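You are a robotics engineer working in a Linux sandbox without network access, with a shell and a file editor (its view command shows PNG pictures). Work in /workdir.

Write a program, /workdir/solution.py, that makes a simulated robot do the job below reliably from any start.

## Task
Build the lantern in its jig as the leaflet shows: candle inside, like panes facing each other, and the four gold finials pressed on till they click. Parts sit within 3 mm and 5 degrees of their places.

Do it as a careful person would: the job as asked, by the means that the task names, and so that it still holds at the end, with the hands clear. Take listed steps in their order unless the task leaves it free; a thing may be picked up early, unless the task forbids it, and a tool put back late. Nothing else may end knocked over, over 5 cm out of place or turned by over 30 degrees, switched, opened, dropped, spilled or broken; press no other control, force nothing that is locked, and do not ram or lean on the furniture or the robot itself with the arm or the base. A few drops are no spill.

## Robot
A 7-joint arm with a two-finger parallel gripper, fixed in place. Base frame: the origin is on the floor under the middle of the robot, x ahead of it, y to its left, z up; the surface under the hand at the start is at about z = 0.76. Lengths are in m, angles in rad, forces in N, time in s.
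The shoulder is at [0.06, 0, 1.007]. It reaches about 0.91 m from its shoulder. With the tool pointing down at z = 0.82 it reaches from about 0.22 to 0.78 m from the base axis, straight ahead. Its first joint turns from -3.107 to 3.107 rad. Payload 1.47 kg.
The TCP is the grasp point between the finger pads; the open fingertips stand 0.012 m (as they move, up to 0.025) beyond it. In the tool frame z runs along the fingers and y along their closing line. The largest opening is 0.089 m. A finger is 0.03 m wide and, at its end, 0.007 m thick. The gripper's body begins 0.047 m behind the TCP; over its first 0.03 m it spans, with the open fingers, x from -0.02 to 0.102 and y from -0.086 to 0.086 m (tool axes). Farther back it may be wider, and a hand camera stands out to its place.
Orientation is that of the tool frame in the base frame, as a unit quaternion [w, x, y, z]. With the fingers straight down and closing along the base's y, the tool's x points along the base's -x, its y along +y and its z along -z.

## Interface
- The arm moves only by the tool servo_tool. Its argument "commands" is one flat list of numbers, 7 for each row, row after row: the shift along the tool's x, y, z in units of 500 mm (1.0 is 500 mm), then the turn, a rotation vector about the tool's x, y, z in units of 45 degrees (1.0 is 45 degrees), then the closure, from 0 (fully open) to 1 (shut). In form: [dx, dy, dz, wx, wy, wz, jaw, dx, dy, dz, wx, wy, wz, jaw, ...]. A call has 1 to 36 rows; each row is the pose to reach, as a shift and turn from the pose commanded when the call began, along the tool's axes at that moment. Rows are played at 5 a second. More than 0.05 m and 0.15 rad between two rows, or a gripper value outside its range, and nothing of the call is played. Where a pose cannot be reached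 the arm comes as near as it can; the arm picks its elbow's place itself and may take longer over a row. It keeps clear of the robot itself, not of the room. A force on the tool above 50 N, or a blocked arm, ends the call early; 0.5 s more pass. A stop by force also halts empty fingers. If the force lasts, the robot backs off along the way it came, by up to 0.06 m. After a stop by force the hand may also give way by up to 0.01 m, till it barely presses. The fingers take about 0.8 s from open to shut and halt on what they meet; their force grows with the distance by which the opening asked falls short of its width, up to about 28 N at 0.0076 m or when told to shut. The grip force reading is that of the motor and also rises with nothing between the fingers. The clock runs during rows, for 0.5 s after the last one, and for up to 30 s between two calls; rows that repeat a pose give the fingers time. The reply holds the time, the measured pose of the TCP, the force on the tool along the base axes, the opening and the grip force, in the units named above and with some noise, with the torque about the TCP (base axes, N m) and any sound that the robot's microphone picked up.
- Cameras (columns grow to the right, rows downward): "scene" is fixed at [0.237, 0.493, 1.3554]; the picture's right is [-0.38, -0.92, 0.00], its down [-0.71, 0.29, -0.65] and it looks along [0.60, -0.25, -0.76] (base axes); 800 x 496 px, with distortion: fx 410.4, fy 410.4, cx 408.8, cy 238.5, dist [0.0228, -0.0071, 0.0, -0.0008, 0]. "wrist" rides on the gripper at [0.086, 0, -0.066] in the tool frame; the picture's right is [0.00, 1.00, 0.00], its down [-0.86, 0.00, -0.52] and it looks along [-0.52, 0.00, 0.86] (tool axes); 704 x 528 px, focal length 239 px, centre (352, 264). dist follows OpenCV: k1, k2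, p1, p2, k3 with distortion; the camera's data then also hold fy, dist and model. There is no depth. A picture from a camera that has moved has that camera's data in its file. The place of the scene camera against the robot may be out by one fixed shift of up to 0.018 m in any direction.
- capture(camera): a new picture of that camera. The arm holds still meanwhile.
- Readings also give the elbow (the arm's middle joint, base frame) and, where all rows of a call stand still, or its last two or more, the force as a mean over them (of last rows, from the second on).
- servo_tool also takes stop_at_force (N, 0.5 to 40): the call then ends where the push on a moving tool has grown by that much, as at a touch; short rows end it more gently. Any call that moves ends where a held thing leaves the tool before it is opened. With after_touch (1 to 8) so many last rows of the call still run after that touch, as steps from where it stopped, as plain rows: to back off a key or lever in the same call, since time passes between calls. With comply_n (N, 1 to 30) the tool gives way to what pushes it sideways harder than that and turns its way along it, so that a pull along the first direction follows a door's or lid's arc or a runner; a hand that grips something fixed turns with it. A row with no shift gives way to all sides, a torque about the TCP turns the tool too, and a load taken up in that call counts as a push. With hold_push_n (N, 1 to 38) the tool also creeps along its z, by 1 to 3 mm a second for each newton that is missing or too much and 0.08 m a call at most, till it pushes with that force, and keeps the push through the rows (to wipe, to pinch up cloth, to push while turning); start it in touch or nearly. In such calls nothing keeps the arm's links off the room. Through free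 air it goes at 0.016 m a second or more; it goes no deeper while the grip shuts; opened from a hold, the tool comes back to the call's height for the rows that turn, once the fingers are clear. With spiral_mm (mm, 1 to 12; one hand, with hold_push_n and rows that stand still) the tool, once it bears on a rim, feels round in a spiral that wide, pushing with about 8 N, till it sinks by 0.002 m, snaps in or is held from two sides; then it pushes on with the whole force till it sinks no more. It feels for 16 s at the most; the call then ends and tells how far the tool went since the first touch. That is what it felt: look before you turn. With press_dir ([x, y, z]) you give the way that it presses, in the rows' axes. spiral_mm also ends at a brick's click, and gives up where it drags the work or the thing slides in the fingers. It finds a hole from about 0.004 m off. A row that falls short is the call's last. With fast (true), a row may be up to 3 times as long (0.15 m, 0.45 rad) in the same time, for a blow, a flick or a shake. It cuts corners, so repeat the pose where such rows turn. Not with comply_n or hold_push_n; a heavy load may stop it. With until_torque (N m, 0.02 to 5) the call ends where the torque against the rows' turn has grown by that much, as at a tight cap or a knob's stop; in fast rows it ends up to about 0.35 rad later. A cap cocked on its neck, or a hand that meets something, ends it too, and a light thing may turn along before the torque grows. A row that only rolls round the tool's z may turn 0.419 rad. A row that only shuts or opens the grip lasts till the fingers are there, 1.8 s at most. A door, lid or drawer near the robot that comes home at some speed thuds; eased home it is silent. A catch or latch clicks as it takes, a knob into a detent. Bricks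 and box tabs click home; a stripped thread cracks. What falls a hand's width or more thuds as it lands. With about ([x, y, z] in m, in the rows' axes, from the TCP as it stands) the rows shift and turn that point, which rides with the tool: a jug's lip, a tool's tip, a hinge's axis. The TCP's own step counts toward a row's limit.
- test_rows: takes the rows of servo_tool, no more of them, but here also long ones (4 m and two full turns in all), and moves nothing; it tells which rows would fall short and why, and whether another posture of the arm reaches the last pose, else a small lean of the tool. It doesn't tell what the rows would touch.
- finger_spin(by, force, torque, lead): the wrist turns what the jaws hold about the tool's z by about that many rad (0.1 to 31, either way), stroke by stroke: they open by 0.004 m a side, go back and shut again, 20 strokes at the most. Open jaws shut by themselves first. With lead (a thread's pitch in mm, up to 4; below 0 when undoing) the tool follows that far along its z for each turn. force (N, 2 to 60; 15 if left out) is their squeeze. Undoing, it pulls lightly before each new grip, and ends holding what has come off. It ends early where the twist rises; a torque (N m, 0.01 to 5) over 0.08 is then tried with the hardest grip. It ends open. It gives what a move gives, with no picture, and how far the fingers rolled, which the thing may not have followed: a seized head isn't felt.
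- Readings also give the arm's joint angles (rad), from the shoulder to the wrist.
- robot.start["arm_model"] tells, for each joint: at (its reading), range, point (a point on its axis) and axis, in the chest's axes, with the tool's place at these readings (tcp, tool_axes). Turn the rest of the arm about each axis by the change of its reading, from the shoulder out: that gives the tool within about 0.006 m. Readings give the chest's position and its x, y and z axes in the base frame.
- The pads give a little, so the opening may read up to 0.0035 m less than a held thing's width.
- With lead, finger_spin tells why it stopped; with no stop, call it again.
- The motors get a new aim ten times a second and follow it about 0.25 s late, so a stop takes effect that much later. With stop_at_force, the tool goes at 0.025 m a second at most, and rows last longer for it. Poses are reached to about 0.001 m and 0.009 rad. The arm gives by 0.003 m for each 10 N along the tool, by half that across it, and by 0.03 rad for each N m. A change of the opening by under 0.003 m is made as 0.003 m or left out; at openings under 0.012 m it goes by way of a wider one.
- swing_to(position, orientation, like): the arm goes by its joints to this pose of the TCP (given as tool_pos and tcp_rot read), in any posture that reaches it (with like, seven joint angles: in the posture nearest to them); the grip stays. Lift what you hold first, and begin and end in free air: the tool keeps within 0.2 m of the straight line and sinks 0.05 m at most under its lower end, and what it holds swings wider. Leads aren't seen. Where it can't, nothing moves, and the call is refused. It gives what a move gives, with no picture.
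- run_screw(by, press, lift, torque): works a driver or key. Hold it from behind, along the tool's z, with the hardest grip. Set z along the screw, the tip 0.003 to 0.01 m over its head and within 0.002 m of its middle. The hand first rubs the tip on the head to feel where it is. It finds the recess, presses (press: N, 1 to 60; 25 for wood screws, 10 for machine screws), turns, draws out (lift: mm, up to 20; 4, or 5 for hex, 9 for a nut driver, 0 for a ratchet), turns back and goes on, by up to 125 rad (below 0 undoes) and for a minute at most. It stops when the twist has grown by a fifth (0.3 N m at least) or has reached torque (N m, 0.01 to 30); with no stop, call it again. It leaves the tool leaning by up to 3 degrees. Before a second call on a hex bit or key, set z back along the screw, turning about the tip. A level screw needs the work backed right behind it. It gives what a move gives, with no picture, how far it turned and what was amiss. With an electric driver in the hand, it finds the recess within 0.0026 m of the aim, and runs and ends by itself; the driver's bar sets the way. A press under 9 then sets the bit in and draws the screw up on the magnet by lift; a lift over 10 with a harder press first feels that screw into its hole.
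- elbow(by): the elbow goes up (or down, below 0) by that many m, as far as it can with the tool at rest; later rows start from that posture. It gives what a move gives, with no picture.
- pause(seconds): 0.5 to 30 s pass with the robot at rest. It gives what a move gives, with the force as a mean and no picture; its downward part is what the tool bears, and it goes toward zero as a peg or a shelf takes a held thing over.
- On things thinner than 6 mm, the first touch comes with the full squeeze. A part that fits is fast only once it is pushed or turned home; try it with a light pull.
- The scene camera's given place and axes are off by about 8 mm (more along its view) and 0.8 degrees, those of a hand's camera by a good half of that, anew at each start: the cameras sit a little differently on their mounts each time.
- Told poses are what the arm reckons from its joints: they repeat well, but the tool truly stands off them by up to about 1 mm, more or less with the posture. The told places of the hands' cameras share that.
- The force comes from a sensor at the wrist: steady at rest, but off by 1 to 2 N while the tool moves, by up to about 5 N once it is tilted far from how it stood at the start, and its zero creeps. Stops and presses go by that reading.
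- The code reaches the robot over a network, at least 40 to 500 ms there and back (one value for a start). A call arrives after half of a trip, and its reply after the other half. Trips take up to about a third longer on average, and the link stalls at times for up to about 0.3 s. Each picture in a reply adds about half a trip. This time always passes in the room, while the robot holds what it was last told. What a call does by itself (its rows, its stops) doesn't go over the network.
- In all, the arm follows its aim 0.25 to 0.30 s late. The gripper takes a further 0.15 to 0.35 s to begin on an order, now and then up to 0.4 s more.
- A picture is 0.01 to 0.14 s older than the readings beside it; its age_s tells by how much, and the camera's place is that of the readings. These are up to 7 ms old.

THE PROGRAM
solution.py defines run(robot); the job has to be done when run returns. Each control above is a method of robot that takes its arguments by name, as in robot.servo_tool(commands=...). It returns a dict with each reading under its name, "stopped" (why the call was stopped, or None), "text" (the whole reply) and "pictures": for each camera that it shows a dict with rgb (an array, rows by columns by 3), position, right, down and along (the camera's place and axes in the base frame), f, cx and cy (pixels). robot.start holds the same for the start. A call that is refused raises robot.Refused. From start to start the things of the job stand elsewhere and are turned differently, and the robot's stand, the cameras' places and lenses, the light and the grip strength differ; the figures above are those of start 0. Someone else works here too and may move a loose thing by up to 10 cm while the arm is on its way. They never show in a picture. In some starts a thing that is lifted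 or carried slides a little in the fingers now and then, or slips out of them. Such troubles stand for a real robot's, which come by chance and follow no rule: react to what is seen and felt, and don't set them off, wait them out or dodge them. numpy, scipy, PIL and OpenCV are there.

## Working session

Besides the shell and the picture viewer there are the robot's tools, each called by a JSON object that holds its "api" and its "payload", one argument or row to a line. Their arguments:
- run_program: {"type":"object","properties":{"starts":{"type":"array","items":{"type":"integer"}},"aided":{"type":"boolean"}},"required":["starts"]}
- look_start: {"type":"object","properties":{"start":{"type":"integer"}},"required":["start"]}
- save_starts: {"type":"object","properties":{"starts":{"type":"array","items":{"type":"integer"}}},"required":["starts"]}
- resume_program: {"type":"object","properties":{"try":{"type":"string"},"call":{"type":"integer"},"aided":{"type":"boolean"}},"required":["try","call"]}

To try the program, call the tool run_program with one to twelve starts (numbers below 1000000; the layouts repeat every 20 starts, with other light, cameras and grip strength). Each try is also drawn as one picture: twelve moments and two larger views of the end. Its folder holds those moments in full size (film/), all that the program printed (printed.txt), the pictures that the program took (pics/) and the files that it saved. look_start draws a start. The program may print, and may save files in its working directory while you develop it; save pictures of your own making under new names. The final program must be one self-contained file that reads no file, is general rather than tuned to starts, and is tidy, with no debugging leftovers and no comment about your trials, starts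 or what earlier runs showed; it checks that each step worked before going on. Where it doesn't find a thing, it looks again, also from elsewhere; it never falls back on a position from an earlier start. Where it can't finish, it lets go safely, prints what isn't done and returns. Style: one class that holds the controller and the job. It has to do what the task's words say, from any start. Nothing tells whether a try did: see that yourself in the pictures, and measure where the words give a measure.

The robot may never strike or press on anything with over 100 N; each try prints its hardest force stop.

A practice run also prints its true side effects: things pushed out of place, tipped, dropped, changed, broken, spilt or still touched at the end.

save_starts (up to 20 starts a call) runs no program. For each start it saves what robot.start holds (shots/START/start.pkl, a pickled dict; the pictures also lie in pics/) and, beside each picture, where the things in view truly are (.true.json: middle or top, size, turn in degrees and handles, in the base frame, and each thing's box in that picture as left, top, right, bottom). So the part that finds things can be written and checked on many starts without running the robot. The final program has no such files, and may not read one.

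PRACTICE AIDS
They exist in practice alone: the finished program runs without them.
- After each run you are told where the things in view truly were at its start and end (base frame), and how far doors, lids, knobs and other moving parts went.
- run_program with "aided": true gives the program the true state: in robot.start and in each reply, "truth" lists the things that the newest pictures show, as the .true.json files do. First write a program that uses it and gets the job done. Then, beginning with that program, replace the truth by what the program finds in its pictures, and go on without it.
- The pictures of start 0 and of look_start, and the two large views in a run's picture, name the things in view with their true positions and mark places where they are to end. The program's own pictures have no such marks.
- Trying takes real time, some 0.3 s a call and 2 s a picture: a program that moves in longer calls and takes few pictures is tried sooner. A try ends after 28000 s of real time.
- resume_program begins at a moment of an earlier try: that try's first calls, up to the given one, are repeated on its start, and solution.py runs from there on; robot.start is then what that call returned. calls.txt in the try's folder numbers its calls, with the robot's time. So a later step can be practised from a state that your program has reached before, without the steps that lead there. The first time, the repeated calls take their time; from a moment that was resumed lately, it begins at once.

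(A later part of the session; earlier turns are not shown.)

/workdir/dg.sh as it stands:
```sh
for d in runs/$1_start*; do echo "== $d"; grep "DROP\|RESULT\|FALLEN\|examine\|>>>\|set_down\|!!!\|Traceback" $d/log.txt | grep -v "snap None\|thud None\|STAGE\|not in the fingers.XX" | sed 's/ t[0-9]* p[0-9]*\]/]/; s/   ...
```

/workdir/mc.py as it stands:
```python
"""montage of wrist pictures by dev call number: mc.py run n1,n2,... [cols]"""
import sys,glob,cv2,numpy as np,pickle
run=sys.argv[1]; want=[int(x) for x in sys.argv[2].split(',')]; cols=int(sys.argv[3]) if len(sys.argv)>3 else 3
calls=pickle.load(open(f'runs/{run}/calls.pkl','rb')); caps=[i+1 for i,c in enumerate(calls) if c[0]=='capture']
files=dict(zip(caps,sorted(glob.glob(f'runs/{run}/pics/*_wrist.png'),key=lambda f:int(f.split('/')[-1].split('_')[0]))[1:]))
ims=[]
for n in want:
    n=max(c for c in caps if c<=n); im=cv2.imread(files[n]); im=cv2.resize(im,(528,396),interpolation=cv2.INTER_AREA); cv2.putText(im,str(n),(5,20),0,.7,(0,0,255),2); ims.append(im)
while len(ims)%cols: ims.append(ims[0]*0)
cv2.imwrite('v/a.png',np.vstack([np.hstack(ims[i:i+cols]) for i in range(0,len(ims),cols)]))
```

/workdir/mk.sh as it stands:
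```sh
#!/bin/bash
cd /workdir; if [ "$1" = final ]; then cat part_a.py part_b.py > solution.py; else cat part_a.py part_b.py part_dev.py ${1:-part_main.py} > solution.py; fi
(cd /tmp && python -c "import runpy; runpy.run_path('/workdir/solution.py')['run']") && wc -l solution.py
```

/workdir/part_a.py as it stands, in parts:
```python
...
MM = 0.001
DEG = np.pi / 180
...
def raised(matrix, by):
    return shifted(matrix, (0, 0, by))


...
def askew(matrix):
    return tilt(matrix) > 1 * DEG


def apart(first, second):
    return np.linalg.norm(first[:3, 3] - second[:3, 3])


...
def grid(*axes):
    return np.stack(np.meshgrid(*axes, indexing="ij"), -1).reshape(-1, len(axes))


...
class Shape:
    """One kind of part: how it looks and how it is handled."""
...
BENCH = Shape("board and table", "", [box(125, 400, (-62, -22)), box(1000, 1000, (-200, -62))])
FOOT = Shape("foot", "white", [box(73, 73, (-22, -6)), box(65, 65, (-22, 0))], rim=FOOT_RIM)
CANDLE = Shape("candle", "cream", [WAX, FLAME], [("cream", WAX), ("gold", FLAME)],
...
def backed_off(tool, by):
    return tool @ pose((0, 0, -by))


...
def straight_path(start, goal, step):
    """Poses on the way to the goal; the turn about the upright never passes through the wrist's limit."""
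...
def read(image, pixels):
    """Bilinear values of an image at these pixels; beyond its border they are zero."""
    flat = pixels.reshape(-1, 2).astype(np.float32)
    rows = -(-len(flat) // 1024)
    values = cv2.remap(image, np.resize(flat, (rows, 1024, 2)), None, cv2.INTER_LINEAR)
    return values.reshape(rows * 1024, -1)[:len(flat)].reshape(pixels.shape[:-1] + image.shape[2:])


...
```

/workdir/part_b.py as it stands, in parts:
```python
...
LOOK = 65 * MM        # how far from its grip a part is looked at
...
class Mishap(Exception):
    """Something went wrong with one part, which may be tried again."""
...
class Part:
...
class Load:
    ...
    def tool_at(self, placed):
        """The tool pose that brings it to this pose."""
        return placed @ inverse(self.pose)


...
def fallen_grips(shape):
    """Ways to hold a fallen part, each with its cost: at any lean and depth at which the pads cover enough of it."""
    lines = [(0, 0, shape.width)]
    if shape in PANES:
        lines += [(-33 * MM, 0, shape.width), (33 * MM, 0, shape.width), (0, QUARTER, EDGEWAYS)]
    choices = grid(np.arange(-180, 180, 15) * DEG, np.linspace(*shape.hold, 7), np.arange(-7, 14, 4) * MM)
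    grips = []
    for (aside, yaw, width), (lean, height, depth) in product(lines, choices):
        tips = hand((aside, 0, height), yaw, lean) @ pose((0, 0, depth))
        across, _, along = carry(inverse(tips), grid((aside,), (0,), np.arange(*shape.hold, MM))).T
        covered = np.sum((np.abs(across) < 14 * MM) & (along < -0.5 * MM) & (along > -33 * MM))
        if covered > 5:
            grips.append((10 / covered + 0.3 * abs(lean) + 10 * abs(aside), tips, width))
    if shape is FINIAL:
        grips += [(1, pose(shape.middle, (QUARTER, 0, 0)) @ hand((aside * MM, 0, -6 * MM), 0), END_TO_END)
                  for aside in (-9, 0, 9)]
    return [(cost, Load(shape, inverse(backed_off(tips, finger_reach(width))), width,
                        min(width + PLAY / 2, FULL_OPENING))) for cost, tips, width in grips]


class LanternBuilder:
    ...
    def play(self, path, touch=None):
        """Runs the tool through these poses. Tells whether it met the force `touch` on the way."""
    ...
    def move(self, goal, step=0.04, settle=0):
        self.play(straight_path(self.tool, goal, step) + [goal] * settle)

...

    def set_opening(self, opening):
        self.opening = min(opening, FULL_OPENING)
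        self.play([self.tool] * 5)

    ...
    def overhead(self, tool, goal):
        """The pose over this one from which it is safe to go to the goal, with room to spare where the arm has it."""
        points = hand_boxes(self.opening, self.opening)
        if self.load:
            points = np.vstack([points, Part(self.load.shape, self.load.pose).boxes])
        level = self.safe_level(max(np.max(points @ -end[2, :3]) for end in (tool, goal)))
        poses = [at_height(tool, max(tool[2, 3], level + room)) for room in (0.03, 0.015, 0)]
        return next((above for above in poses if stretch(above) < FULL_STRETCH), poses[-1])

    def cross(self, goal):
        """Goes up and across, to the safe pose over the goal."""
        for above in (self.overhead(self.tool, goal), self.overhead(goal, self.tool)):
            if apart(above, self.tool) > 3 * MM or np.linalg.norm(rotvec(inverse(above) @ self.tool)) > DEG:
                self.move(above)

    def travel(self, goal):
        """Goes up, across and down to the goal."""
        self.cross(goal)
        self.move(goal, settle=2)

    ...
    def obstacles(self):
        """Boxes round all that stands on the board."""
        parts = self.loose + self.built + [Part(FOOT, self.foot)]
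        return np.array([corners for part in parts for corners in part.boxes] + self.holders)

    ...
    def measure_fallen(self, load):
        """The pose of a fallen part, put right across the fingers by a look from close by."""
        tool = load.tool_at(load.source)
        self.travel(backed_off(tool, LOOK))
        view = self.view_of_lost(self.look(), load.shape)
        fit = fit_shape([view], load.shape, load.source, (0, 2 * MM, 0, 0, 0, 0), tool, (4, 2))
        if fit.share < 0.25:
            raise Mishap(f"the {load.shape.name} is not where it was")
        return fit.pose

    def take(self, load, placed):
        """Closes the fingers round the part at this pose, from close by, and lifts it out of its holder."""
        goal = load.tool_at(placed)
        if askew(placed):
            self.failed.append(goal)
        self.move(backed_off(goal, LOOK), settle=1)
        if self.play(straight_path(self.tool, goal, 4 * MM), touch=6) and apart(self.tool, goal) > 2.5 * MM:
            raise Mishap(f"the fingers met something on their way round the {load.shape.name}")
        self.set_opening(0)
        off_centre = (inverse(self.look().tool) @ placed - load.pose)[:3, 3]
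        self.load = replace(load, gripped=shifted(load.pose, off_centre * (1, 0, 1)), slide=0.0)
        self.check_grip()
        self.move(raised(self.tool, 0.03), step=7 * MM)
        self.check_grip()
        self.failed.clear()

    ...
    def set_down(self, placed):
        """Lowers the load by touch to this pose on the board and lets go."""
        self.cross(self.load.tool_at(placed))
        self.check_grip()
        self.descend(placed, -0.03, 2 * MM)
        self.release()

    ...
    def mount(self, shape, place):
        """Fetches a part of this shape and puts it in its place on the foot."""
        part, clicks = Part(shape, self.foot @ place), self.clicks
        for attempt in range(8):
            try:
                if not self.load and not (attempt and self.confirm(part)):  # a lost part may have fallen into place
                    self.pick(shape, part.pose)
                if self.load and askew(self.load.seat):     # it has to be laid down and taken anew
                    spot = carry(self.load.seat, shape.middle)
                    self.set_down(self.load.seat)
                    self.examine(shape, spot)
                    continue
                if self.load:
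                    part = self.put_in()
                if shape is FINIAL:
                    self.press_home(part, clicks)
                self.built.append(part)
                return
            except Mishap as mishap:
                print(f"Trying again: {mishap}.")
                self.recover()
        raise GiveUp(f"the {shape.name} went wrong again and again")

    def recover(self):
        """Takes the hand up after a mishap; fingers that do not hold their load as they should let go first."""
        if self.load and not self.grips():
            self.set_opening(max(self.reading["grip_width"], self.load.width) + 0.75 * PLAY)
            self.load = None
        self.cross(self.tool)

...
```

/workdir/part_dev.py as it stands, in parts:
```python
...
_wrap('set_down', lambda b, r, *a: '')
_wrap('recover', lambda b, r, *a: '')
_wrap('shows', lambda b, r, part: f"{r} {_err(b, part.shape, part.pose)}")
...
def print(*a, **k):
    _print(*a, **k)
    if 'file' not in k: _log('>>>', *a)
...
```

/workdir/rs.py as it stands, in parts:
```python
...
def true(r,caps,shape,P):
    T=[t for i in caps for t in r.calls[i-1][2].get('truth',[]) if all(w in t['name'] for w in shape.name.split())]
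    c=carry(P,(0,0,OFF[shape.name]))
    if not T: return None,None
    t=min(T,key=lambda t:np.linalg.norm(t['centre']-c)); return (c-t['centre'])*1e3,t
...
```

```bash
cd /workdir && ./dg.sh 029 140
```

```text
== runs/029_start100
DROP step 2 post at [ 1.6 182.7 261.7]
>>> Trying again: the post is not in the fingers.
[135] examine True spot [ 12.5 117.9 3.9] tilt 86 ERR [-0. 0.6 -0.5] true yaw -79.0 tilt 87 
[141] plan ==== post lean 75 pick -90 place 0 FALLEN pick tilt 15 w 16 tcp [-23.5 0. 88.3] short 0 
[157] set_down 
[170] examine True spot [-85. 180. -14.] tilt 89 ERR [-0.7 0.5 -0.6] true yaw -87.0 tilt 90 
[182] plan ==== post lean -45 pick 90 place 0 FALLEN pick tilt 44 w 16 tcp [20. 0. 86.] short 0 
>>> Trying again: the post is not where it was.
[225] examine True spot [-88.4 279.1 -13.8] tilt 90 ERR [-0.1 0.1 -1.1] true yaw -86.0 tilt 90 
[230] plan ==== post lean -45 pick 90 place 0 FALLEN pick tilt 45 w 16 tcp [22.9 0. 88.9] short 0 
DROP step 3 post at [ -5.7 167. 262.2]
>>> Trying again: the post is not in the fingers.
[305] examine True spot [ -5.2 167.5 42. ] tilt 0 ERR [ 0.4 -0.1 -0.5] true yaw -33.0 tilt 0 
DROP step 7 blue pane at [ 52.6 -209.5 243.5]
>>> Trying again: the blue pane is not in the fingers.
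[461] examine True spot [ 6.5 -431. -27.8] tilt 83 ERR [ 0.7 -0.2 -1. ] true yaw 71.0 tilt 83 
[464] plan ==== blue pane lean -75 pick -19 place -90 FALLEN pick tilt 24 w 86 tcp [ 0. 7.6 97. ] short 60 
DROP step 8 pink pane at [ -1.5 -63.3 242.9]
>>> Trying again: the pink pane is not in the fingers.
[544] examine True spot [ -37.7 -147.2 10. ] tilt 90 ERR [-0. 0.5 -0.2] true yaw -6.0 tilt 90 
[547] plan ==== pink pane lean -60 pick 84 place -90 FALLEN pick tilt 66 w 3 tcp [54.2 0. 92.2] short 60 
>>> calls 576 t 1132.9 real 1101
== runs/029_start101
DROP step 0 candle at [-18.1 43.9 203. ]
>>> Trying again: the candle is not in the fingers.
[91] examine False spot [ 218.8 -188.9 -48.8] ERR [ 237.8 -232.6 -72.7] true yaw -91.0 tilt 0 cpu 3
[104] examine True spot [-20.5 42.3 20. ] tilt 0 ERR [-0.3 -0.1 -0.9] true yaw -91.0 tilt 0 
DROP step 5 pink pane at [ 35.9 -127.9 242.7]
>>> Trying again: the pink pane is not in the fingers.
[272] examine True spot [216.8 -93.1 -48.4] tilt 90 ERR [ 0.8 -0.5 0.6] true yaw -66.0 tilt 90 
[290] plan ==== pink pane lean -30 pick -0 place -0 FALLEN pick tilt 60 w 86 tcp [-0. 9.9 97.2] short 60 
[306] set_down 
[318] examine True spot [-85. 210. -20.5] tilt 91 ERR [ 0.5 -0.4 0.4] true yaw -90.0 tilt 90 
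[330] plan ==== pink pane lean -30 pick 0 place -0 FALLEN pick tilt 61 w 86 tcp [-0. 9.9 97.2] short 60 
DROP step 8 pink pane at [ 14. -83.9 243.3]
>>> Trying again: the pink pane is not in the fingers.
[469] examine True spot [ 3.8 -136.2 11.2] tilt 70 ERR [-0.4 -0.4 -0.7] true yaw -1.0 tilt 70 
[472] plan ==== pink pane lean 45 pick -91 place -0 FALLEN pick tilt 25 w 86 tcp [ 0. 0.1 94.9] short 60 
DROP step 11 finial at [ 12.3 -104.7 229. ]
>>> Trying again: the finial is not in the fingers.
[606] examine True spot [ 9.7 -131.5 -2.5] tilt 94 ERR [-0.4 -0. 0.1] true yaw 177.0 tilt 90 cpu 3
RESULT fail finial the finial cannot be taken as it lies
>>> calls 673 t 1387.3 real 1416
== runs/029_start94
DROP step 2 post at [-18.5 278.8 262. ]
>>> Trying again: the post is not in the fingers.
[139] examine True spot [-19.2 278.2 42. ] tilt 0 ERR [ 0.1 -0.5 0. ] true yaw -90.0 tilt 0 
DROP step 5 pink pane at [ 38.9 -97.9 243.6]
>>> Trying again: the pink pane is not in the fingers.
[262] examine True spot [ 21.9 -119.7 26. ] tilt 15 ERR [ 0.6 -0.2 -0.9] true yaw -89.0 tilt 14 
[265] plan ==== pink pane lean 0 pick -91 place 90 FALLEN pick tilt 15 w 3 tcp [-33. 0. 100.5] short 60 
DROP step 7 blue pane at [ 53.2 -209. 243.4]
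>>> Trying again: the blue pane is not in the fingers.
[382] examine True spot [ -16.7 -373.3 -13.6] tilt 90 ERR [ 0.4 -0.6 0.4] true yaw 76.0 tilt 90 
[393] plan ==== blue pane lean 90 pick 90 place 90 FALLEN pick tilt 0 w 86 tcp [ -0. -11.9 95. ] short 60 
[409] set_down 
[421] examine True spot [-85. 150. -20.5] tilt 90 ERR [ 0.4 -0.5 0.5] true yaw 0.0 tilt 90 
[433] plan ==== blue pane lean 90 pick 90 place 90 FALLEN pick tilt 1 w 86 tcp [ -0. -11.9 95. ] short 60 
DROP step 12 finial at [-48.4 -59.4 229. ]
>>> Trying again: the finial is not in the fingers.
[630] examine True spot [-148. -346. -49.3] tilt 91 ERR [-0.4 -0.4 -0.7] true yaw -65.0 tilt 90 cpu 3
[636] plan ==== finial lean -90 pick 90 place 90 FALLEN pick tilt 0 w 18 tcp [24.3 0. 16. ] short 0 
[653] set_down 
[665] examine True spot [-85. 150. -13.] tilt 89 ERR [ 0.9 0.6 -0.9] true yaw -26.0 tilt 90 cpu 3
[677] plan ==== finial lean -90 pick 93 place 90 FALLEN pick tilt 1 w 18 tcp [24.3 0. 16. ] short 0 
>>> calls 711 t 1251.0 real 1334
== runs/029_start95
DROP step 2 post at [ 28.6 48.2 262.4]
>>> Trying again: the post is not in the fingers.
[139] examine True spot [ 29.3 134.4 12.4] tilt 110 ERR [ 0.2 0.8 -1.2] true yaw 90.0 tilt 110 
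[145] plan ==== post lean 75 pick -90 place 0 FALLEN pick tilt 15 w 16 tcp [-23.5 0. 88.3] short 0 
[163] set_down 
[175] examine True spot [-85. 180. -14.] tilt 90 ERR [ 0.6 0.5 -1.5] true yaw 93.0 tilt 90 
[187] plan ==== post lean 75 pick -90 place 0 FALLEN pick tilt 15 w 16 tcp [-23.5 0. 88.3] short 0 
DROP step 9 top frame at [ 37.9 147.4 203. ]
>>> Trying again: the top frame is not in the fingers.
[429] examine True spot [ 40.4 147.7 -10. ] tilt 5 ERR [ 0.8 0.5 -1.2] true yaw -119.0 tilt 5 
[432] plan ==== top frame lean 0 pick 61 place -90 FALLEN pick tilt 5 w 14 tcp [ 0. 0. 52.8] short 0 
DROP step 11 finial at [ -24.2 -161.5 229. ]
>>> Trying again: the finial is not in the fingers.
[538] examine True spot [ -21.8 -160.2 -14.4] tilt 0 ERR [ 0.3 -0. -0.7] true yaw -90.0 tilt 0 
DROP step 12 finial at [-48.7 -49.5 229. ]
>>> Trying again: the finial is not in the fingers.
[623] examine True spot [-47.4 -47.1 117.1] tilt 0 ERR [ 0.5 0.3 -1.4] true yaw -96.0 tilt 0 
>>> calls 653 t 1087.4 real 1166
== runs/029_start96
DROP step 4 post at [ 28. 307.4 262.5]
>>> Trying again: the post is not in the fingers.
[183] examine True spot [ 27. 307.9 42. ] tilt 0 ERR [-0.2 0.2 -0.8] true yaw -90.0 tilt 0 
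DROP step 8 pink pane at [ -1.6 -199.9 242.6]
>>> Trying again: the pink pane is not in the fingers.
[348] examine True spot [ -33.4 -200.4 -0.5] tilt 61 ERR [-0. -0. -0.7] true yaw -89.0 tilt 61 
[351] plan ==== pink pane lean 0 pick -88 place -90 FALLEN pick tilt 61 w 3 tcp [ 0. 0. 108.5] short 0 
DROP step 9 top frame at [ 23.4 91.1 203. ]
>>> Trying again: the top frame is not in the fingers.
[432] examine False spot [ 203.9 -207. -50.9] ERR [ 145.7 -406.1 -34.6] true yaw 174.0 tilt 148 
[445] examine False spot [ 15.1 242.1 -8.4] ERR [-43.1 43. 7.8] true yaw 174.0 tilt 148 
[458] examine False spot [ 3. 179.1 42.4] ERR [-55.3 -20. 58.6] true yaw 174.0 tilt 148 
[488] examine False spot [ 216.7 -197.4 -53.5] ERR [ 158.5 -396.5 -37.3] true yaw 174.0 tilt 148 
[501] examine False spot [257.6 135.5 -33.6] ERR [199.4 -63.6 -17.4] true yaw 174.0 tilt 148 
[514] examine False spot [ 8.2 191.5 29.8] ERR [-50.1 -7.6 46. ] true yaw 174.0 tilt 148 
RESULT fail top frame no top frame is to be found
>>> calls 515 t 936.1 real 942
== runs/029_start97
DROP step 5 pink pane at [ 68.6 -111.8 242.5]
>>> Trying again: the pink pane is not in the fingers.
[210] examine True spot [ 69.5 -112.1 26. ] tilt 0 ERR [ 0.5 -0.6 -0.8] true yaw -25.0 tilt 0 
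DROP step 7 blue pane at [ 35.6 -157.9 242.8]
>>> Trying again: the blue pane is not in the fingers.
[318] examine True spot [ 157.7 -169.2 -51.2] tilt 90 ERR [ 0.5 -1. 0.3] true yaw -68.0 tilt 90 
[321] plan ==== blue pane lean 90 pick 22 place 90 FALLEN pick tilt 0 w 86 tcp [ -0. -11.9 95. ] short 60 
 !!! 324 None stopped in row 7: the force on the tool passed its limit at 50 N (the readings are from after the stop); the commanded pose is
>>> Trying again: stopped in row 7: the force on the tool passed its limit at 50 N (the readings are from after the stop); the commanded pos
[363] examine True spot [ 157.3 -167.1 -52. ] tilt 90 ERR [ 0.4 -1.3 0.1] true yaw -68.0 tilt 90 
[370] plan ==== blue pane lean 90 pick 22 place 90 FALLEN pick tilt 0 w 86 tcp [ -0. -11.9 95. ] short 60 
 !!! 372 None stopped in row 6: the force on the tool passed its limit at 55 N (the readings are from after the stop); the commanded pose is
>>> Trying again: stopped in row 6: the force on the tool passed its limit at 55 N (the readings are from after the stop); the commanded pos
>>> stop the arm fell short
>>> calls 373 t 610.8 real 628
== runs/029_start98
DROP step 0 candle at [-29.3 70.1 203. ]
>>> Trying again: the candle is not in the fingers.
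[90] examine True spot [-81.6 148.3 1.8] tilt 90 ERR [ 0.1 -0.5 -0.7] true yaw 84.0 tilt 90 cpu 3
[93] plan ==== candle lean -30 pick -6 place 0 FALLEN pick tilt 60 w 38 tcp [ 7.3 0. 49.7] short 0 
DROP step 2 post at [ 4.1 173. 262.1]
>>> Trying again: the post is not in the fingers.
[193] examine True spot [ 4.3 175.6 42. ] tilt 0 ERR [ 0.3 -0.9 0. ] true yaw -100.0 tilt 0 
DROP step 3 post at [-18.2 130.3 257.2]
>>> Trying again: the post is not in the fingers.
[267] examine True spot [-95.5 109. -12.8] tilt 90 ERR [ 0.9 -0.9 -0.2] true yaw 128.0 tilt 90 
[270] plan ==== post lean -45 pick 38 place 90 FALLEN pick tilt 45 w 16 tcp [22.9 0. 88.9] short 0 
DROP step 6 blue pane at [ 2.6 18.9 242.6]
>>> Trying again: the blue pane is not in the fingers.
[403] examine True spot [14.8 7.7 50.7] tilt 39 ERR [ 0.7 -0.8 -0.4] true yaw -17.0 tilt 39 
[406] plan ==== blue pane lean 0 pick -17 place 0 FALLEN pick tilt 39 w 3 tcp [ 33. 0. 107.5] short 60 
>>> calls 433 t 686.9 real 672
== runs/029_start99
DROP step 0 candle at [-36.8 87.5 203. ]
>>> Trying again: the candle is not in the fingers.
[91] examine False spot [ 213. -192.2 -49.9] ERR [ 524.4 -313.9 716.1] true yaw 179.0 tilt 90 cpu 3
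[104] examine False spot [236.7 136.2 -43.2] ERR [547.7 14.5 722.9] true yaw 179.0 tilt 90 cpu 3
[117] examine False spot [250. 216. -54.] ERR [560.8 94.3 712.1] true yaw 179.0 tilt 90 
[147] examine False spot [ 220.7 -190. -50.7] ERR [ 532. -311.7 715.4] true yaw 179.0 tilt 90 cpu 3
[160] examine False spot [239.2 130.5 -48.8] ERR [550.1 8.8 717.3] true yaw 179.0 tilt 90 
[173] examine False spot [250.9 215.1 -54.9] ERR [561.7 93.5 711.2] true yaw 179.0 tilt 90 
RESULT fail candle no candle is to be found
>>> calls 174 t 325.2 real 315
```

```bash
cd /workdir && python - <<'E'
import pickle
c=pickle.load(open('runs/029_start97/calls.pkl','rb'))
for i in list(range(317,327))+list(range(369,len(c))):
    n,k,o=c[i]
    print(i+1,n,o.get('tool_pos'),o.get('tcp_rot'),o.get('joint angles'),o.get('wrist_force'),o.get('torque'),(o.get('stopped') or '')[:30])
print(c[-1][2]['text'][-500:])
E
ls runs/029_start97/film | tail -4; python mc.py 029_start97 311,315,318
```

```text
318 capture None None None None None 
319 test_rows None None None None None 
320 test_rows None None None None None 
321 test_rows None None None None None 
322 servo_tool [0.5777, -0.2496, 1.0232] [0.0, 0.697, 0.717, 0.001] [0.007, 0.391, -0.586, 1.436, 0.22, 1.377, -2.187] [0.2, 0.3, -0.6] [-0.04, 0.03, -0.03] 
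323 servo_tool [0.6551, -0.2296, 1.0237] [-0.003, 0.982, 0.187, -0.005] [-0.007, 0.738, -0.707, 0.949, 0.45, 1.595, -0.941] [-0.1, -0.3, -0.2] [0.03, -0.03, -0.01] 
324 servo_tool [0.6498, -0.2352, 0.8534] [0.004, 0.979, 0.198, 0.05] [0.103, 0.717, -0.658, 1.527, 0.562, 0.995, -1.115] [-0.1, 0.1, -0.8] [-0.02, -0.05, -0.02] stopped in row 7: the force on
325 servo_tool [0.6516, -0.2357, 1.0221] [0.003, 0.98, 0.195, 0.04] [0.058, 0.634, -0.733, 1.157, 0.463, 1.431, -1.002] [0.3, 0.1, -0.5] [-0.01, 0.03, 0.0] 
326 capture None None None None None 
327 servo_tool [0.3907, -0.0576, 1.0232] [0.003, 1.0, 0.001, 0.002] [0.457, -0.572, -0.499, 2.334, -0.276, 1.328, 0.093] [0.5, 0.0, -0.3] [0.0, 0.07, -0.01] 
370 test_rows None None None None None 
371 servo_tool [0.6545, -0.2305, 1.024] [-0.002, 0.982, 0.187, -0.005] [-0.241, 0.658, -0.234, 0.963, 0.141, 1.545, -0.808] [0.6, 0.0, -0.1] [-0.01, 0.05, 0.01] 
372 servo_tool [0.6494, -0.2328, 0.8462] [0.002, 0.981, 0.192, 0.027] [-0.232, 0.649, -0.197, 1.504, 0.178, 0.958, -0.874] [-11.2, -1.3, -7.3] [-0.05, -0.37, 0.28] stopped in row 6: the force on
373 servo_tool [0.6497, -0.233, 1.082] [0.015, 0.978, 0.196, 0.064] [-0.271, 0.504, -0.197, 1.07, 0.148, 1.456, -0.841] [0.4, -0.1, -0.1] [0.01, 0.05, -0.02] 
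t: 610.8
tool_pos: [0.6497, -0.233, 1.082]
tcp_rot: [0.015, 0.978, 0.196, 0.064]
wrist_force: [0.4, -0.1, -0.1]
torque: [0.01, 0.05, -0.02]
grip_width: 0.0888
grasp_force: 0.0
joint angles: [-0.271, 0.504, -0.197, 1.07, 0.148, 1.456, -0.841]
elbow: [0.237, -0.06, 1.2388]
joints allow a turn about the tool's z of: [4.014, -2.269]
chest position: [0.0002, -0.0001, 1.0072]
chest axes: [[1.0, 0.0, 0.0], [0.0, 1.0, 0.0], [0.0, 0.0, 1.0]]
stops so far: 2, the hardest at 55 N
08_322s.png
09_406s.png
10_502s.png
11_611s.png
```

View /workdir/runs/029_start97/film.png

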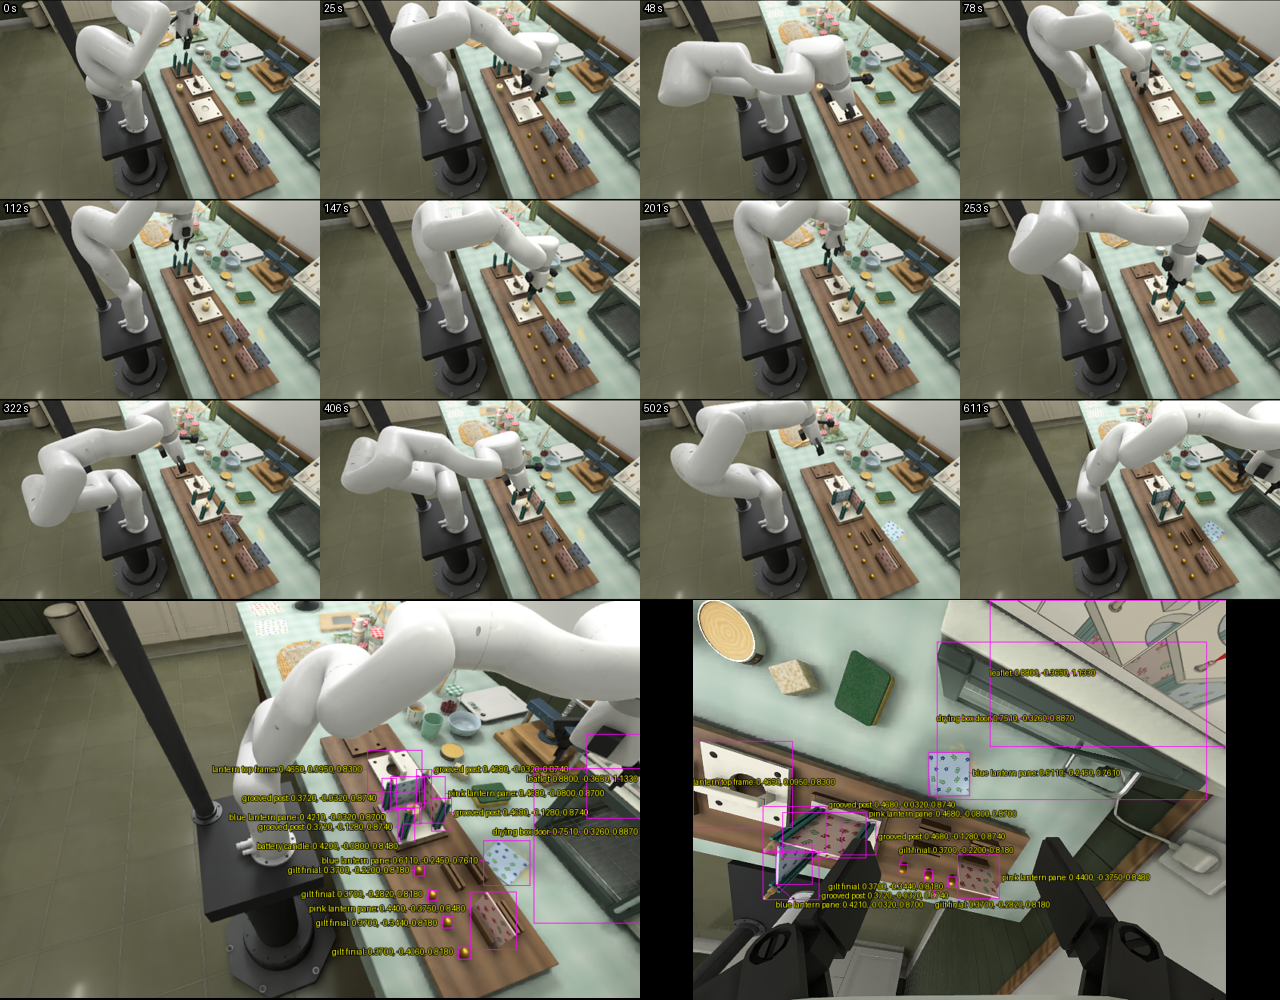

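```bash
cd /workdir && python - <<'E'
import json,glob,collections,numpy as np
D=collections.defaultdict(list)
for d in glob.glob('shots/*'):
    T={}
    for f in glob.glob(d+'/**/*.true.json',recursive=True):
        j=json.load(open(f)); L=j if isinstance(j,list) else [v for v in j.values() if isinstance(v,list)][0]
        for t in L: T[t['name'],tuple(t.get('centre',t.get('top',[0])))]=t
    foot=[t for t in T.values() if t['name']=='lantern foot']
    if not foot: continue
    f=np.array(foot[0]['centre'])+(0,0,.011)
    for t in T.values():
        if any(w in t['name'] for w in('post','pane','finial','candle','frame','foot')): continue
        D[t['name']].append(np.r_[(np.array(t.get('centre',t.get('top')))-f)*1e3,np.array(t.get('size',[0,0,0]))*1e3])
np.set_printoptions(precision=0,suppress=True)
for k,v in D.items():
    v=np.array(v); print(k,len(v),v.mean(0),'spread',np.ptp(v[:,:3],axis=0))
E
```

```text
lantern work board 13 [  0.   0. -30. 800. 250.  64.] spread [0. 0. 0.]
drying box plug 1 [ 250. -618.   98.   36.   40.   43.] spread [0. 0. 0.]
drying box door 1 [ 331. -246.   65.    0.    0.    0.] spread [0. 0. 0.]
```

```bash
cd /workdir && python - <<'E'
import pickle,glob,collections,numpy as np
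D=collections.defaultdict(list)
for f in glob.glob('runs/029_start*/calls.pkl')[:5]:
    T={}
    for n,k,o in pickle.load(open(f,'rb')):
        for t in o.get('truth') or []: T.setdefault(t['name'],t)
    ft=np.array(T['lantern foot']['centre'])+(0,0,.011)
    for t in T.values():
        if any(w in t['name'] for w in('post','pane','finial','candle','frame','foot')): continue
        D[t['name']].append(np.r_[(np.array(t.get('centre',t.get('top')))-ft)*1e3,np.array(t.get('size',[0,0,0]))*1e3])
        if 'door' in t['name']: d=t
np.set_printoptions(precision=0,suppress=True)
for k,v in D.items():
    v=np.array(v); print(k,len(v),v.mean(0),'spread',np.ptp(v[:,:3],axis=0))
print(d)
E
```

```text
lantern work board 5 [  0.   0. -30. 800. 250.  64.] spread [0. 0. 0.]
paint cup 5 [250. 430. -32.  64.  62.  60.] spread [0. 0. 0.]
mixing cup 5 [262. 338. -27.  68.  66.  70.] spread [0. 0. 0.]
drying box door 5 [ 331. -246.   65.    0.    0.    0.] spread [0. 0. 0.]
drying box knob 4 [ 324. -424.   18.    0.    0.    0.] spread [0. 0. 0.]
leaflet 4 [ 460. -285.  311.  420.  193.  265.] spread [0. 0. 0.]
drying box plug 2 [ 250. -618.   98.   36.   40.   43.] spread [0. 0. 0.]
sponge 4 [280.  25. -46.   0.   0.   0.] spread [0. 0. 0.]
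felt block 2 [255. 135. -48.  50.  40.  28.] spread [0. 0. 0.]
wax tin 2 [280. 225. -52.  72.  72.  20.] spread [0. 0. 0.]
{'name': 'drying box door', 'centre': [0.801, -0.276, 0.887], 'handles': [[0.76, -0.386, 0.887]], 'moves': 'turns', 'axis': [0.0, 0.0, -1.0], 'pivot': [0.796, -0.132, 0.776], 'now': 0.0, 'shut_open': [0.0, 110.0]}
```

```bash
cd /workdir && python - <<'E'
s=open('part_b.py').read()
def rep(a,b):
    global s
    assert s.count(a)==1,(s.count(a),a); s=s.replace(a,b)
rep('''    choices = grid(np.arange(-180, 180, 15) * DEG, np.linspace(*shape.hold, 7), np.arange(-7, 14, 4) * MM)
''','''    heights = np.mean(shape.hold) + np.linspace(-0.5, 0.5, 7) * max(np.ptp(shape.hold), 27 * MM)
    choices = grid(np.arange(-180, 180, 15) * DEG, heights, np.arange(-7, 14, 4) * MM)
''')
rep('''        """Boxes round all that stands on the board."""
        parts = self.loose + self.built + [Part(FOOT, self.foot)]
''','''        """Boxes round all that stands on and behind the board."""
        parts = self.loose + self.built + [Part(FOOT, self.foot), Part(CLUTTER, self.foot)]
''')
rep('''    def set_opening(self, opening):
''','''    def feel_way(self, goal):
        """Goes slowly to the goal and stops if the hand meets something before it."""
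        if self.play(straight_path(self.tool, goal, 4 * MM), touch=6) and apart(self.tool, goal) > 2.5 * MM:
            raise Mishap("the hand met something on its way")

    def set_opening(self, opening):
''')
rep('''        goal = load.tool_at(placed)
        if askew(placed):
            self.failed.append(goal)
        self.move(backed_off(goal, LOOK), settle=1)
        if self.play(straight_path(self.tool, goal, 4 * MM), touch=6) and apart(self.tool, goal) > 2.5 * MM:
            raise Mishap(f"the fingers met something on their way round the {load.shape.name}")
''','''        self.move(backed_off(load.tool_at(placed), LOOK), settle=1)
        self.feel_way(load.tool_at(placed))
''')
rep('''        self.travel(backed_off(tool, LOOK))
        view =''','''        self.failed.append(tool)        # till it has worked
        self.cross(backed_off(tool, LOOK))
        self.feel_way(backed_off(tool, LOOK))
        self.move(self.tool, settle=1)
        view =''')
open('part_b.py','w').write(s)
s=open('part_a.py').read()
rep('''FOOT = Shape("foot"''','''CLUTTER = Shape("drying box and cups", "", [grid((280, 600), (-480, -90), (-62, 200)) * MM,
                                            grid((215, 300), (300, 470), (-62, 10)) * MM])
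FOOT = Shape("foot"''')
open('part_a.py','w').write(s)
E
ls runs | cut -c1-3 | uniq | tr '\n' ' '; timeout 550 python t43.py f 029_start101 029_start97 | grep -v "\[-85"
```

```text
002 003 004 005 006 007 008 009 010 011 012 013 014 015 016 017 018 019 020 021 022 023 024 025 026 027 028 029 029_start101 272 pink pane [260.75 -98.83 -59.5 ] tilt 90: NONE [0 tests 6s]
029_start101 279 pink pane [260.75 -98.83 -59.5 ] tilt 90: NONE [0 tests 6s]
029_start101 284 pink pane [260.75 -98.83 -59.5 ] tilt 90: NONE [0 tests 6s]
029_start101 469 pink pane [  14.64 -119.79   -3.8 ] tilt 70: pick yaw -91 tilt 25 place yaw -0 tilt 45 w 86 tcp [ 0.    0.09 94.91] short 60 [3 tests 1s]
029_start101 610 finial [  11.58 -130.44  -12.12] tilt 94: pick yaw -91 tilt 19 place yaw 90 tilt 15 w 18 tcp [-23.47   0.     2.29] short 0
029_start97 318 blue pane [ 191.14 -165.59  -59.17] tilt 90: NONE [0 tests 6s]
```

```bash
cd /workdir && python - <<'E'
s=open('part_a.py').read()
a=s.index('CLUTTER = Shape'); b=s.index('FOOT = Shape("foot"')
s=s[:a]+'''CLUTTER = Shape("drying box, its handle, cups", "", [grid(*spans) * MM for spans in (
    ((315, 600), (-480, -90), (-62, 200)), ((280, 315), (-440, -340), (0, 140)), ((215, 300), (300, 470), (-62, 10)))])
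'''+s[b:]
open('part_a.py','w').write(s)
E
timeout 550 python t43.py f 029_start101 029_start97 | grep -v "^029.*\[-85"; python t47.py 029_start97 318 | head -12
```

```text
029_start101 272 pink pane [260.75 -98.83 -59.5 ] tilt 90: NONE [0 tests 6s]
      STAGE [-85.  210.  -20.5] -> pick yaw -0 tilt 60 place yaw -0 tilt 30 w 86 tcp [-0.    9.93 97.2 ] short 60 [20 tests 7s]
029_start101 279 pink pane [260.75 -98.83 -59.5 ] tilt 90: NONE [0 tests 6s]
      STAGE [-85.  210.  -20.5] -> pick yaw -0 tilt 60 place yaw -0 tilt 30 w 86 tcp [-0.    9.93 97.2 ] short 60 [20 tests 7s]
029_start101 284 pink pane [260.75 -98.83 -59.5 ] tilt 90: NONE [0 tests 6s]
029_start101 469 pink pane [  14.64 -119.79   -3.8 ] tilt 70: pick yaw -91 tilt 25 place yaw -0 tilt 45 w 86 tcp [ 0.    0.09 94.91] short 60 [3 tests 1s]
029_start101 610 finial [  11.58 -130.44  -12.12] tilt 94: pick yaw -91 tilt 19 place yaw 90 tilt 15 w 18 tcp [-23.47   0.     2.29] short 0
      STAGE [-85. 165. -13.] -> pick yaw 90 tilt 15 place yaw 90 tilt 75 w 18 tcp [-19.61   0.    23.75] short 0 [9 tests 6s]
029_start97 318 blue pane [ 191.14 -165.59  -59.17] tilt 90: pick yaw 22 tilt 0 place yaw 90 tilt 0 w 86 tcp [ -0.   -11.87  35.  ] short 0
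      STAGE [-85.  150.  -20.5] -> pick yaw 90 tilt 0 place yaw 90 tilt 90 w 86 tcp [ -0.   -11.87  95.  ] short 60 [9 tests 6s]
[ 191.14 -165.59  -59.17] [[-0.37  0.    0.93]
 [ 0.93 -0.    0.37]
 [ 0.    1.   -0.  ]]
Counter({'up': 754, 'yaw': 453})
bench 3.1 own 1.3 gap 12.6 w 86 yaw 22 tilt 0 [ -0.   -11.87  35.  ] vs [ 457.5 -285.    69. ] box 9
bench -0.2 own 1.3 gap 26.6 w 86 yaw 22 tilt 0 [ -0.   -11.87  20.  ] vs [ 457.5 -285.    69. ] box 9
bench -0.7 own 1.3 gap 5.6 w 86 yaw 22 tilt 15 [ -0.   -11.46  31.93] vs [  80.43 -174.68  -10.  ] box 9
bench -0.7 own 1.3 gap 5.8 w 86 yaw 22 tilt 15 [ -0.   -11.46  46.93] vs [  80.43 -174.68  -10.  ] box 9
bench -0.8 own 1.3 gap 2.7 w 86 yaw 22 tilt 15 [ -0.   -11.46  61.93] vs [ 457.5 -285.    69. ] box 8
bench -0.9 own 1.3 gap 12.7 w 86 yaw 22 tilt 0 [-0.   -7.87 35.  ] vs [ 457.5 -285.    69. ] box 9
bench -1.0 own 1.3 gap 24.1 w 86 yaw 22 tilt 0 [-0.   -7.87 20.  ] vs [  80.43 -174.68  -10.  ] box 9
bench -1.0 own 1.3 gap -1.3 w 86 yaw 22 tilt 0 [-0.   -7.87 50.  ] vs [ 457.5 -285.    69. ] box 9
```

```bash
cd /workdir && python t47.py 029_start101 272 | head -10; grep "STAGE" runs/029_start101/log.txt | cut -c1-150; python mc.py 029_start101 265,269,272,294,298,300
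```

```text
[260.75 -98.83 -59.5 ] [[ 0.4   0.01 -0.92]
 [-0.92 -0.   -0.4 ]
 [-0.    1.    0.01]]
Counter({'up': 754, 'yaw': 453})
bench -4.5 own 1.3 gap -9.8 w 86 yaw 24 tilt 15 [ 0.    7.6  97.04] vs [ 457.5 -285.    69. ] box 8
bench -8.3 own 1.3 gap -10.7 w 86 yaw 24 tilt 15 [ 0.    3.73 96.  ] vs [ 457.5 -285.    69. ] box 8
bench -9.2 own 1.3 gap -11.7 w 86 yaw 24 tilt 30 [ 0.   13.74 72.93] vs [ 457.5 -285.    69. ] box 8
bench -12.2 own 1.3 gap -11.7 w 86 yaw 24 tilt 15 [-0.   -0.13 94.97] vs [ 457.5 -285.    69. ] box 8
bench -13.3 own 1.3 gap 2.0 w 86 yaw 24 tilt 30 [ 0.   13.74 87.93] vs [ 457.5 -285.    69. ] box 8
bench -9.2 own 1.3 gap -13.5 w 86 yaw 24 tilt 30 [ 0.   10.28 70.93] vs [ 457.5 -285.    69. ] box 8
[277 t558 p272] plan ==== pink pane lean 0 pick 24 place 90 FALLEN pick tilt 1 w 86 tcp [ 0.  11.9 35. ] short 0 STAGE 
[282 t558 p272] plan ==== pink pane lean 0 pick 24 place -90 FALLEN pick tilt 1 w 86 tcp [ 0.  11.9 80. ] short 0 STAGE 
[287 t558 p272] plan ==== pink pane lean 0 pick 24 place -0 FALLEN pick tilt 1 w 86 tcp [ 0.  11.9 80. ] short 0 STAGE 
```

View /workdir/v/a.png

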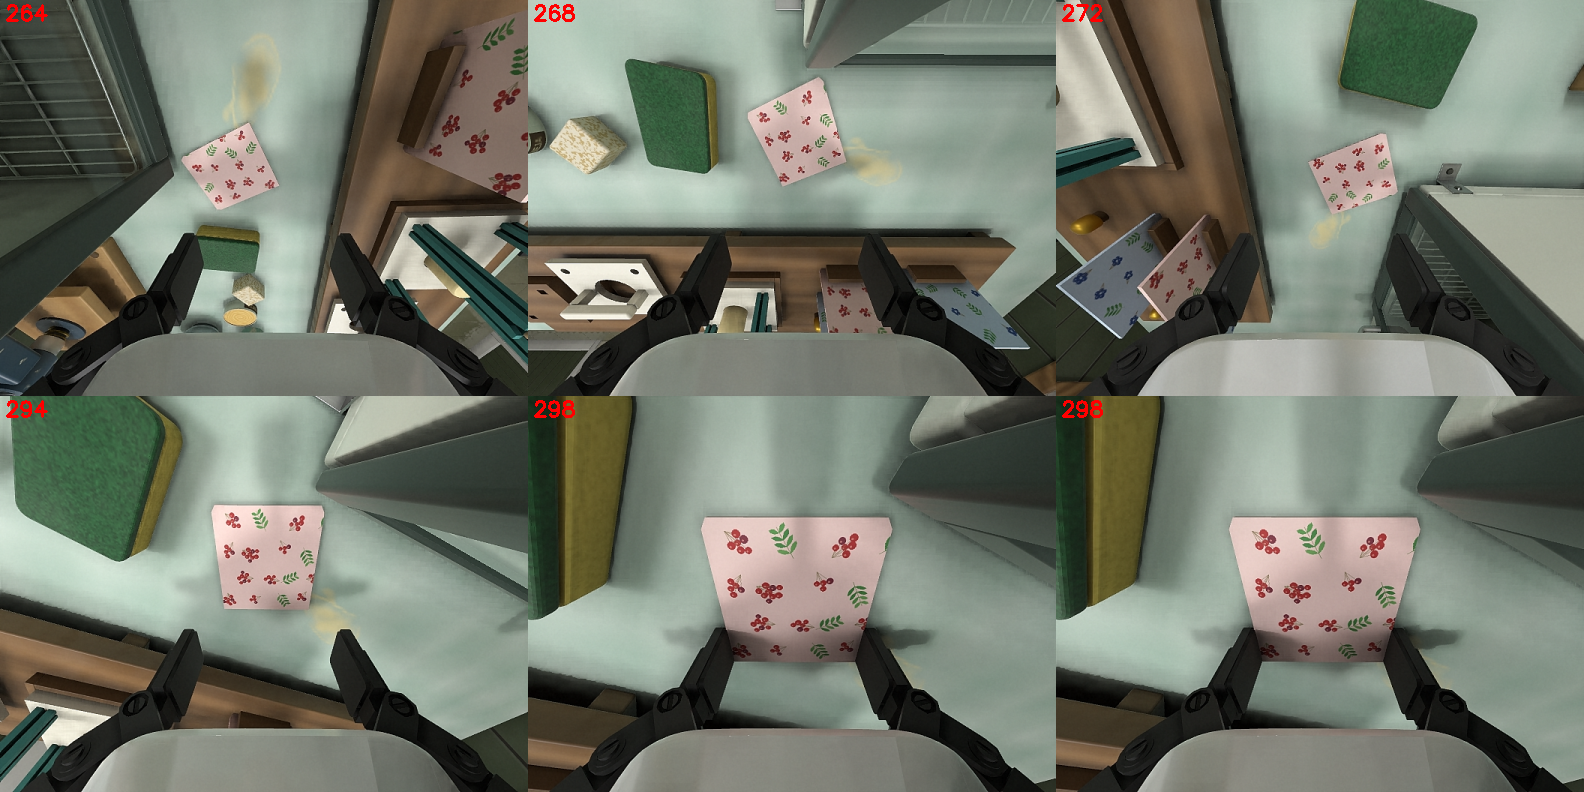

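```bash
cd /workdir && python - <<'E'
s=open('part_a.py').read()
def rep(a,b):
    global s
    assert s.count(a)==1,(s.count(a),a); s=s.replace(a,b)
a=s.index('CLUTTER = Shape'); b=s.index('FOOT = Shape("foot"')
s=s[:a]+'''CLUTTER = Shape("drying box, its handle and the cups", "", [grid((322, 600), (-480, -102), (-62, 200)) * MM,
                                                            grid((280, 322), (-440, -340), (0, 140)) * MM,
                                                            grid((215, 300), (300, 470), (-62, 10)) * MM])
'''+s[b:]
open('part_a.py','w').write(s)
s=open('part_b.py').read()
rep('''            try:
                if not self.load and not (attempt''','''            try:
                if attempt:
                    self.retreat()
                if not self.load and not (attempt''')
rep('''                print(f"Trying again: {mishap}.")
                self.recover()
''','''                print(f"Trying again: {mishap}.")
''')
rep('''    def recover(self):
        """Takes the hand up after a mishap; fingers that do not hold their load as they should let go first."""
''','''    def retreat(self):
        """Takes the hand up; fingers that do not hold their load as they should let go first."""
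''')
rep('''        if self.load:
            self.set_down(self.load.source)
        self.move(raised(self.overhead(self.tool, self.tool), 0.03))
''','''        self.retreat()
        if self.load:
            self.set_down(self.load.source)
            self.retreat()
''')
open('part_b.py','w').write(s)
E
sed -i "s/_wrap('recover'/_wrap('retreat'/" part_dev.py; ./mk.sh final; awk 'length>120' solution.py; python -m pyflakes solution.py 2>&1 | head; python - <<'E'
import re,ast
s=open('/workdir/solution.py').read(); t=ast.parse(s)
names=[n.name for n in ast.walk(t) if isinstance(n,(ast.FunctionDef,ast.ClassDef))]+[x.id for n in t.body if isinstance(n,ast.Assign) for tt in n.targets for x in ast.walk(tt) if isinstance(x,ast.Name)]+[a.asname or a.name for n in t.body if isinstance(n,(ast.Import,ast.ImportFrom)) for a in n.names]
print([n for n in names if len(re.findall(r'\b'+n+r'\b',s))<2])
E
```

```text
1365 solution.py
python3.13: No module named pyflakes
['__init__']
```

```bash
cd /workdir && python - <<'E'
s=open('part_b.py').read()
a='''            self.set_down(self.load.source)
            self.retreat()
'''
assert s.count(a)==1
s=s.replace(a,'''            self.set_down(self.load.source)
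        self.move(raised(self.overhead(self.tool, self.tool), 0.03))
''')
open('part_b.py','w').write(s)
E
cp part_a.py part_a_v9.py; cp part_b.py part_b_v9.py; ./mk.sh final
```

```text
1365 solution.py
```

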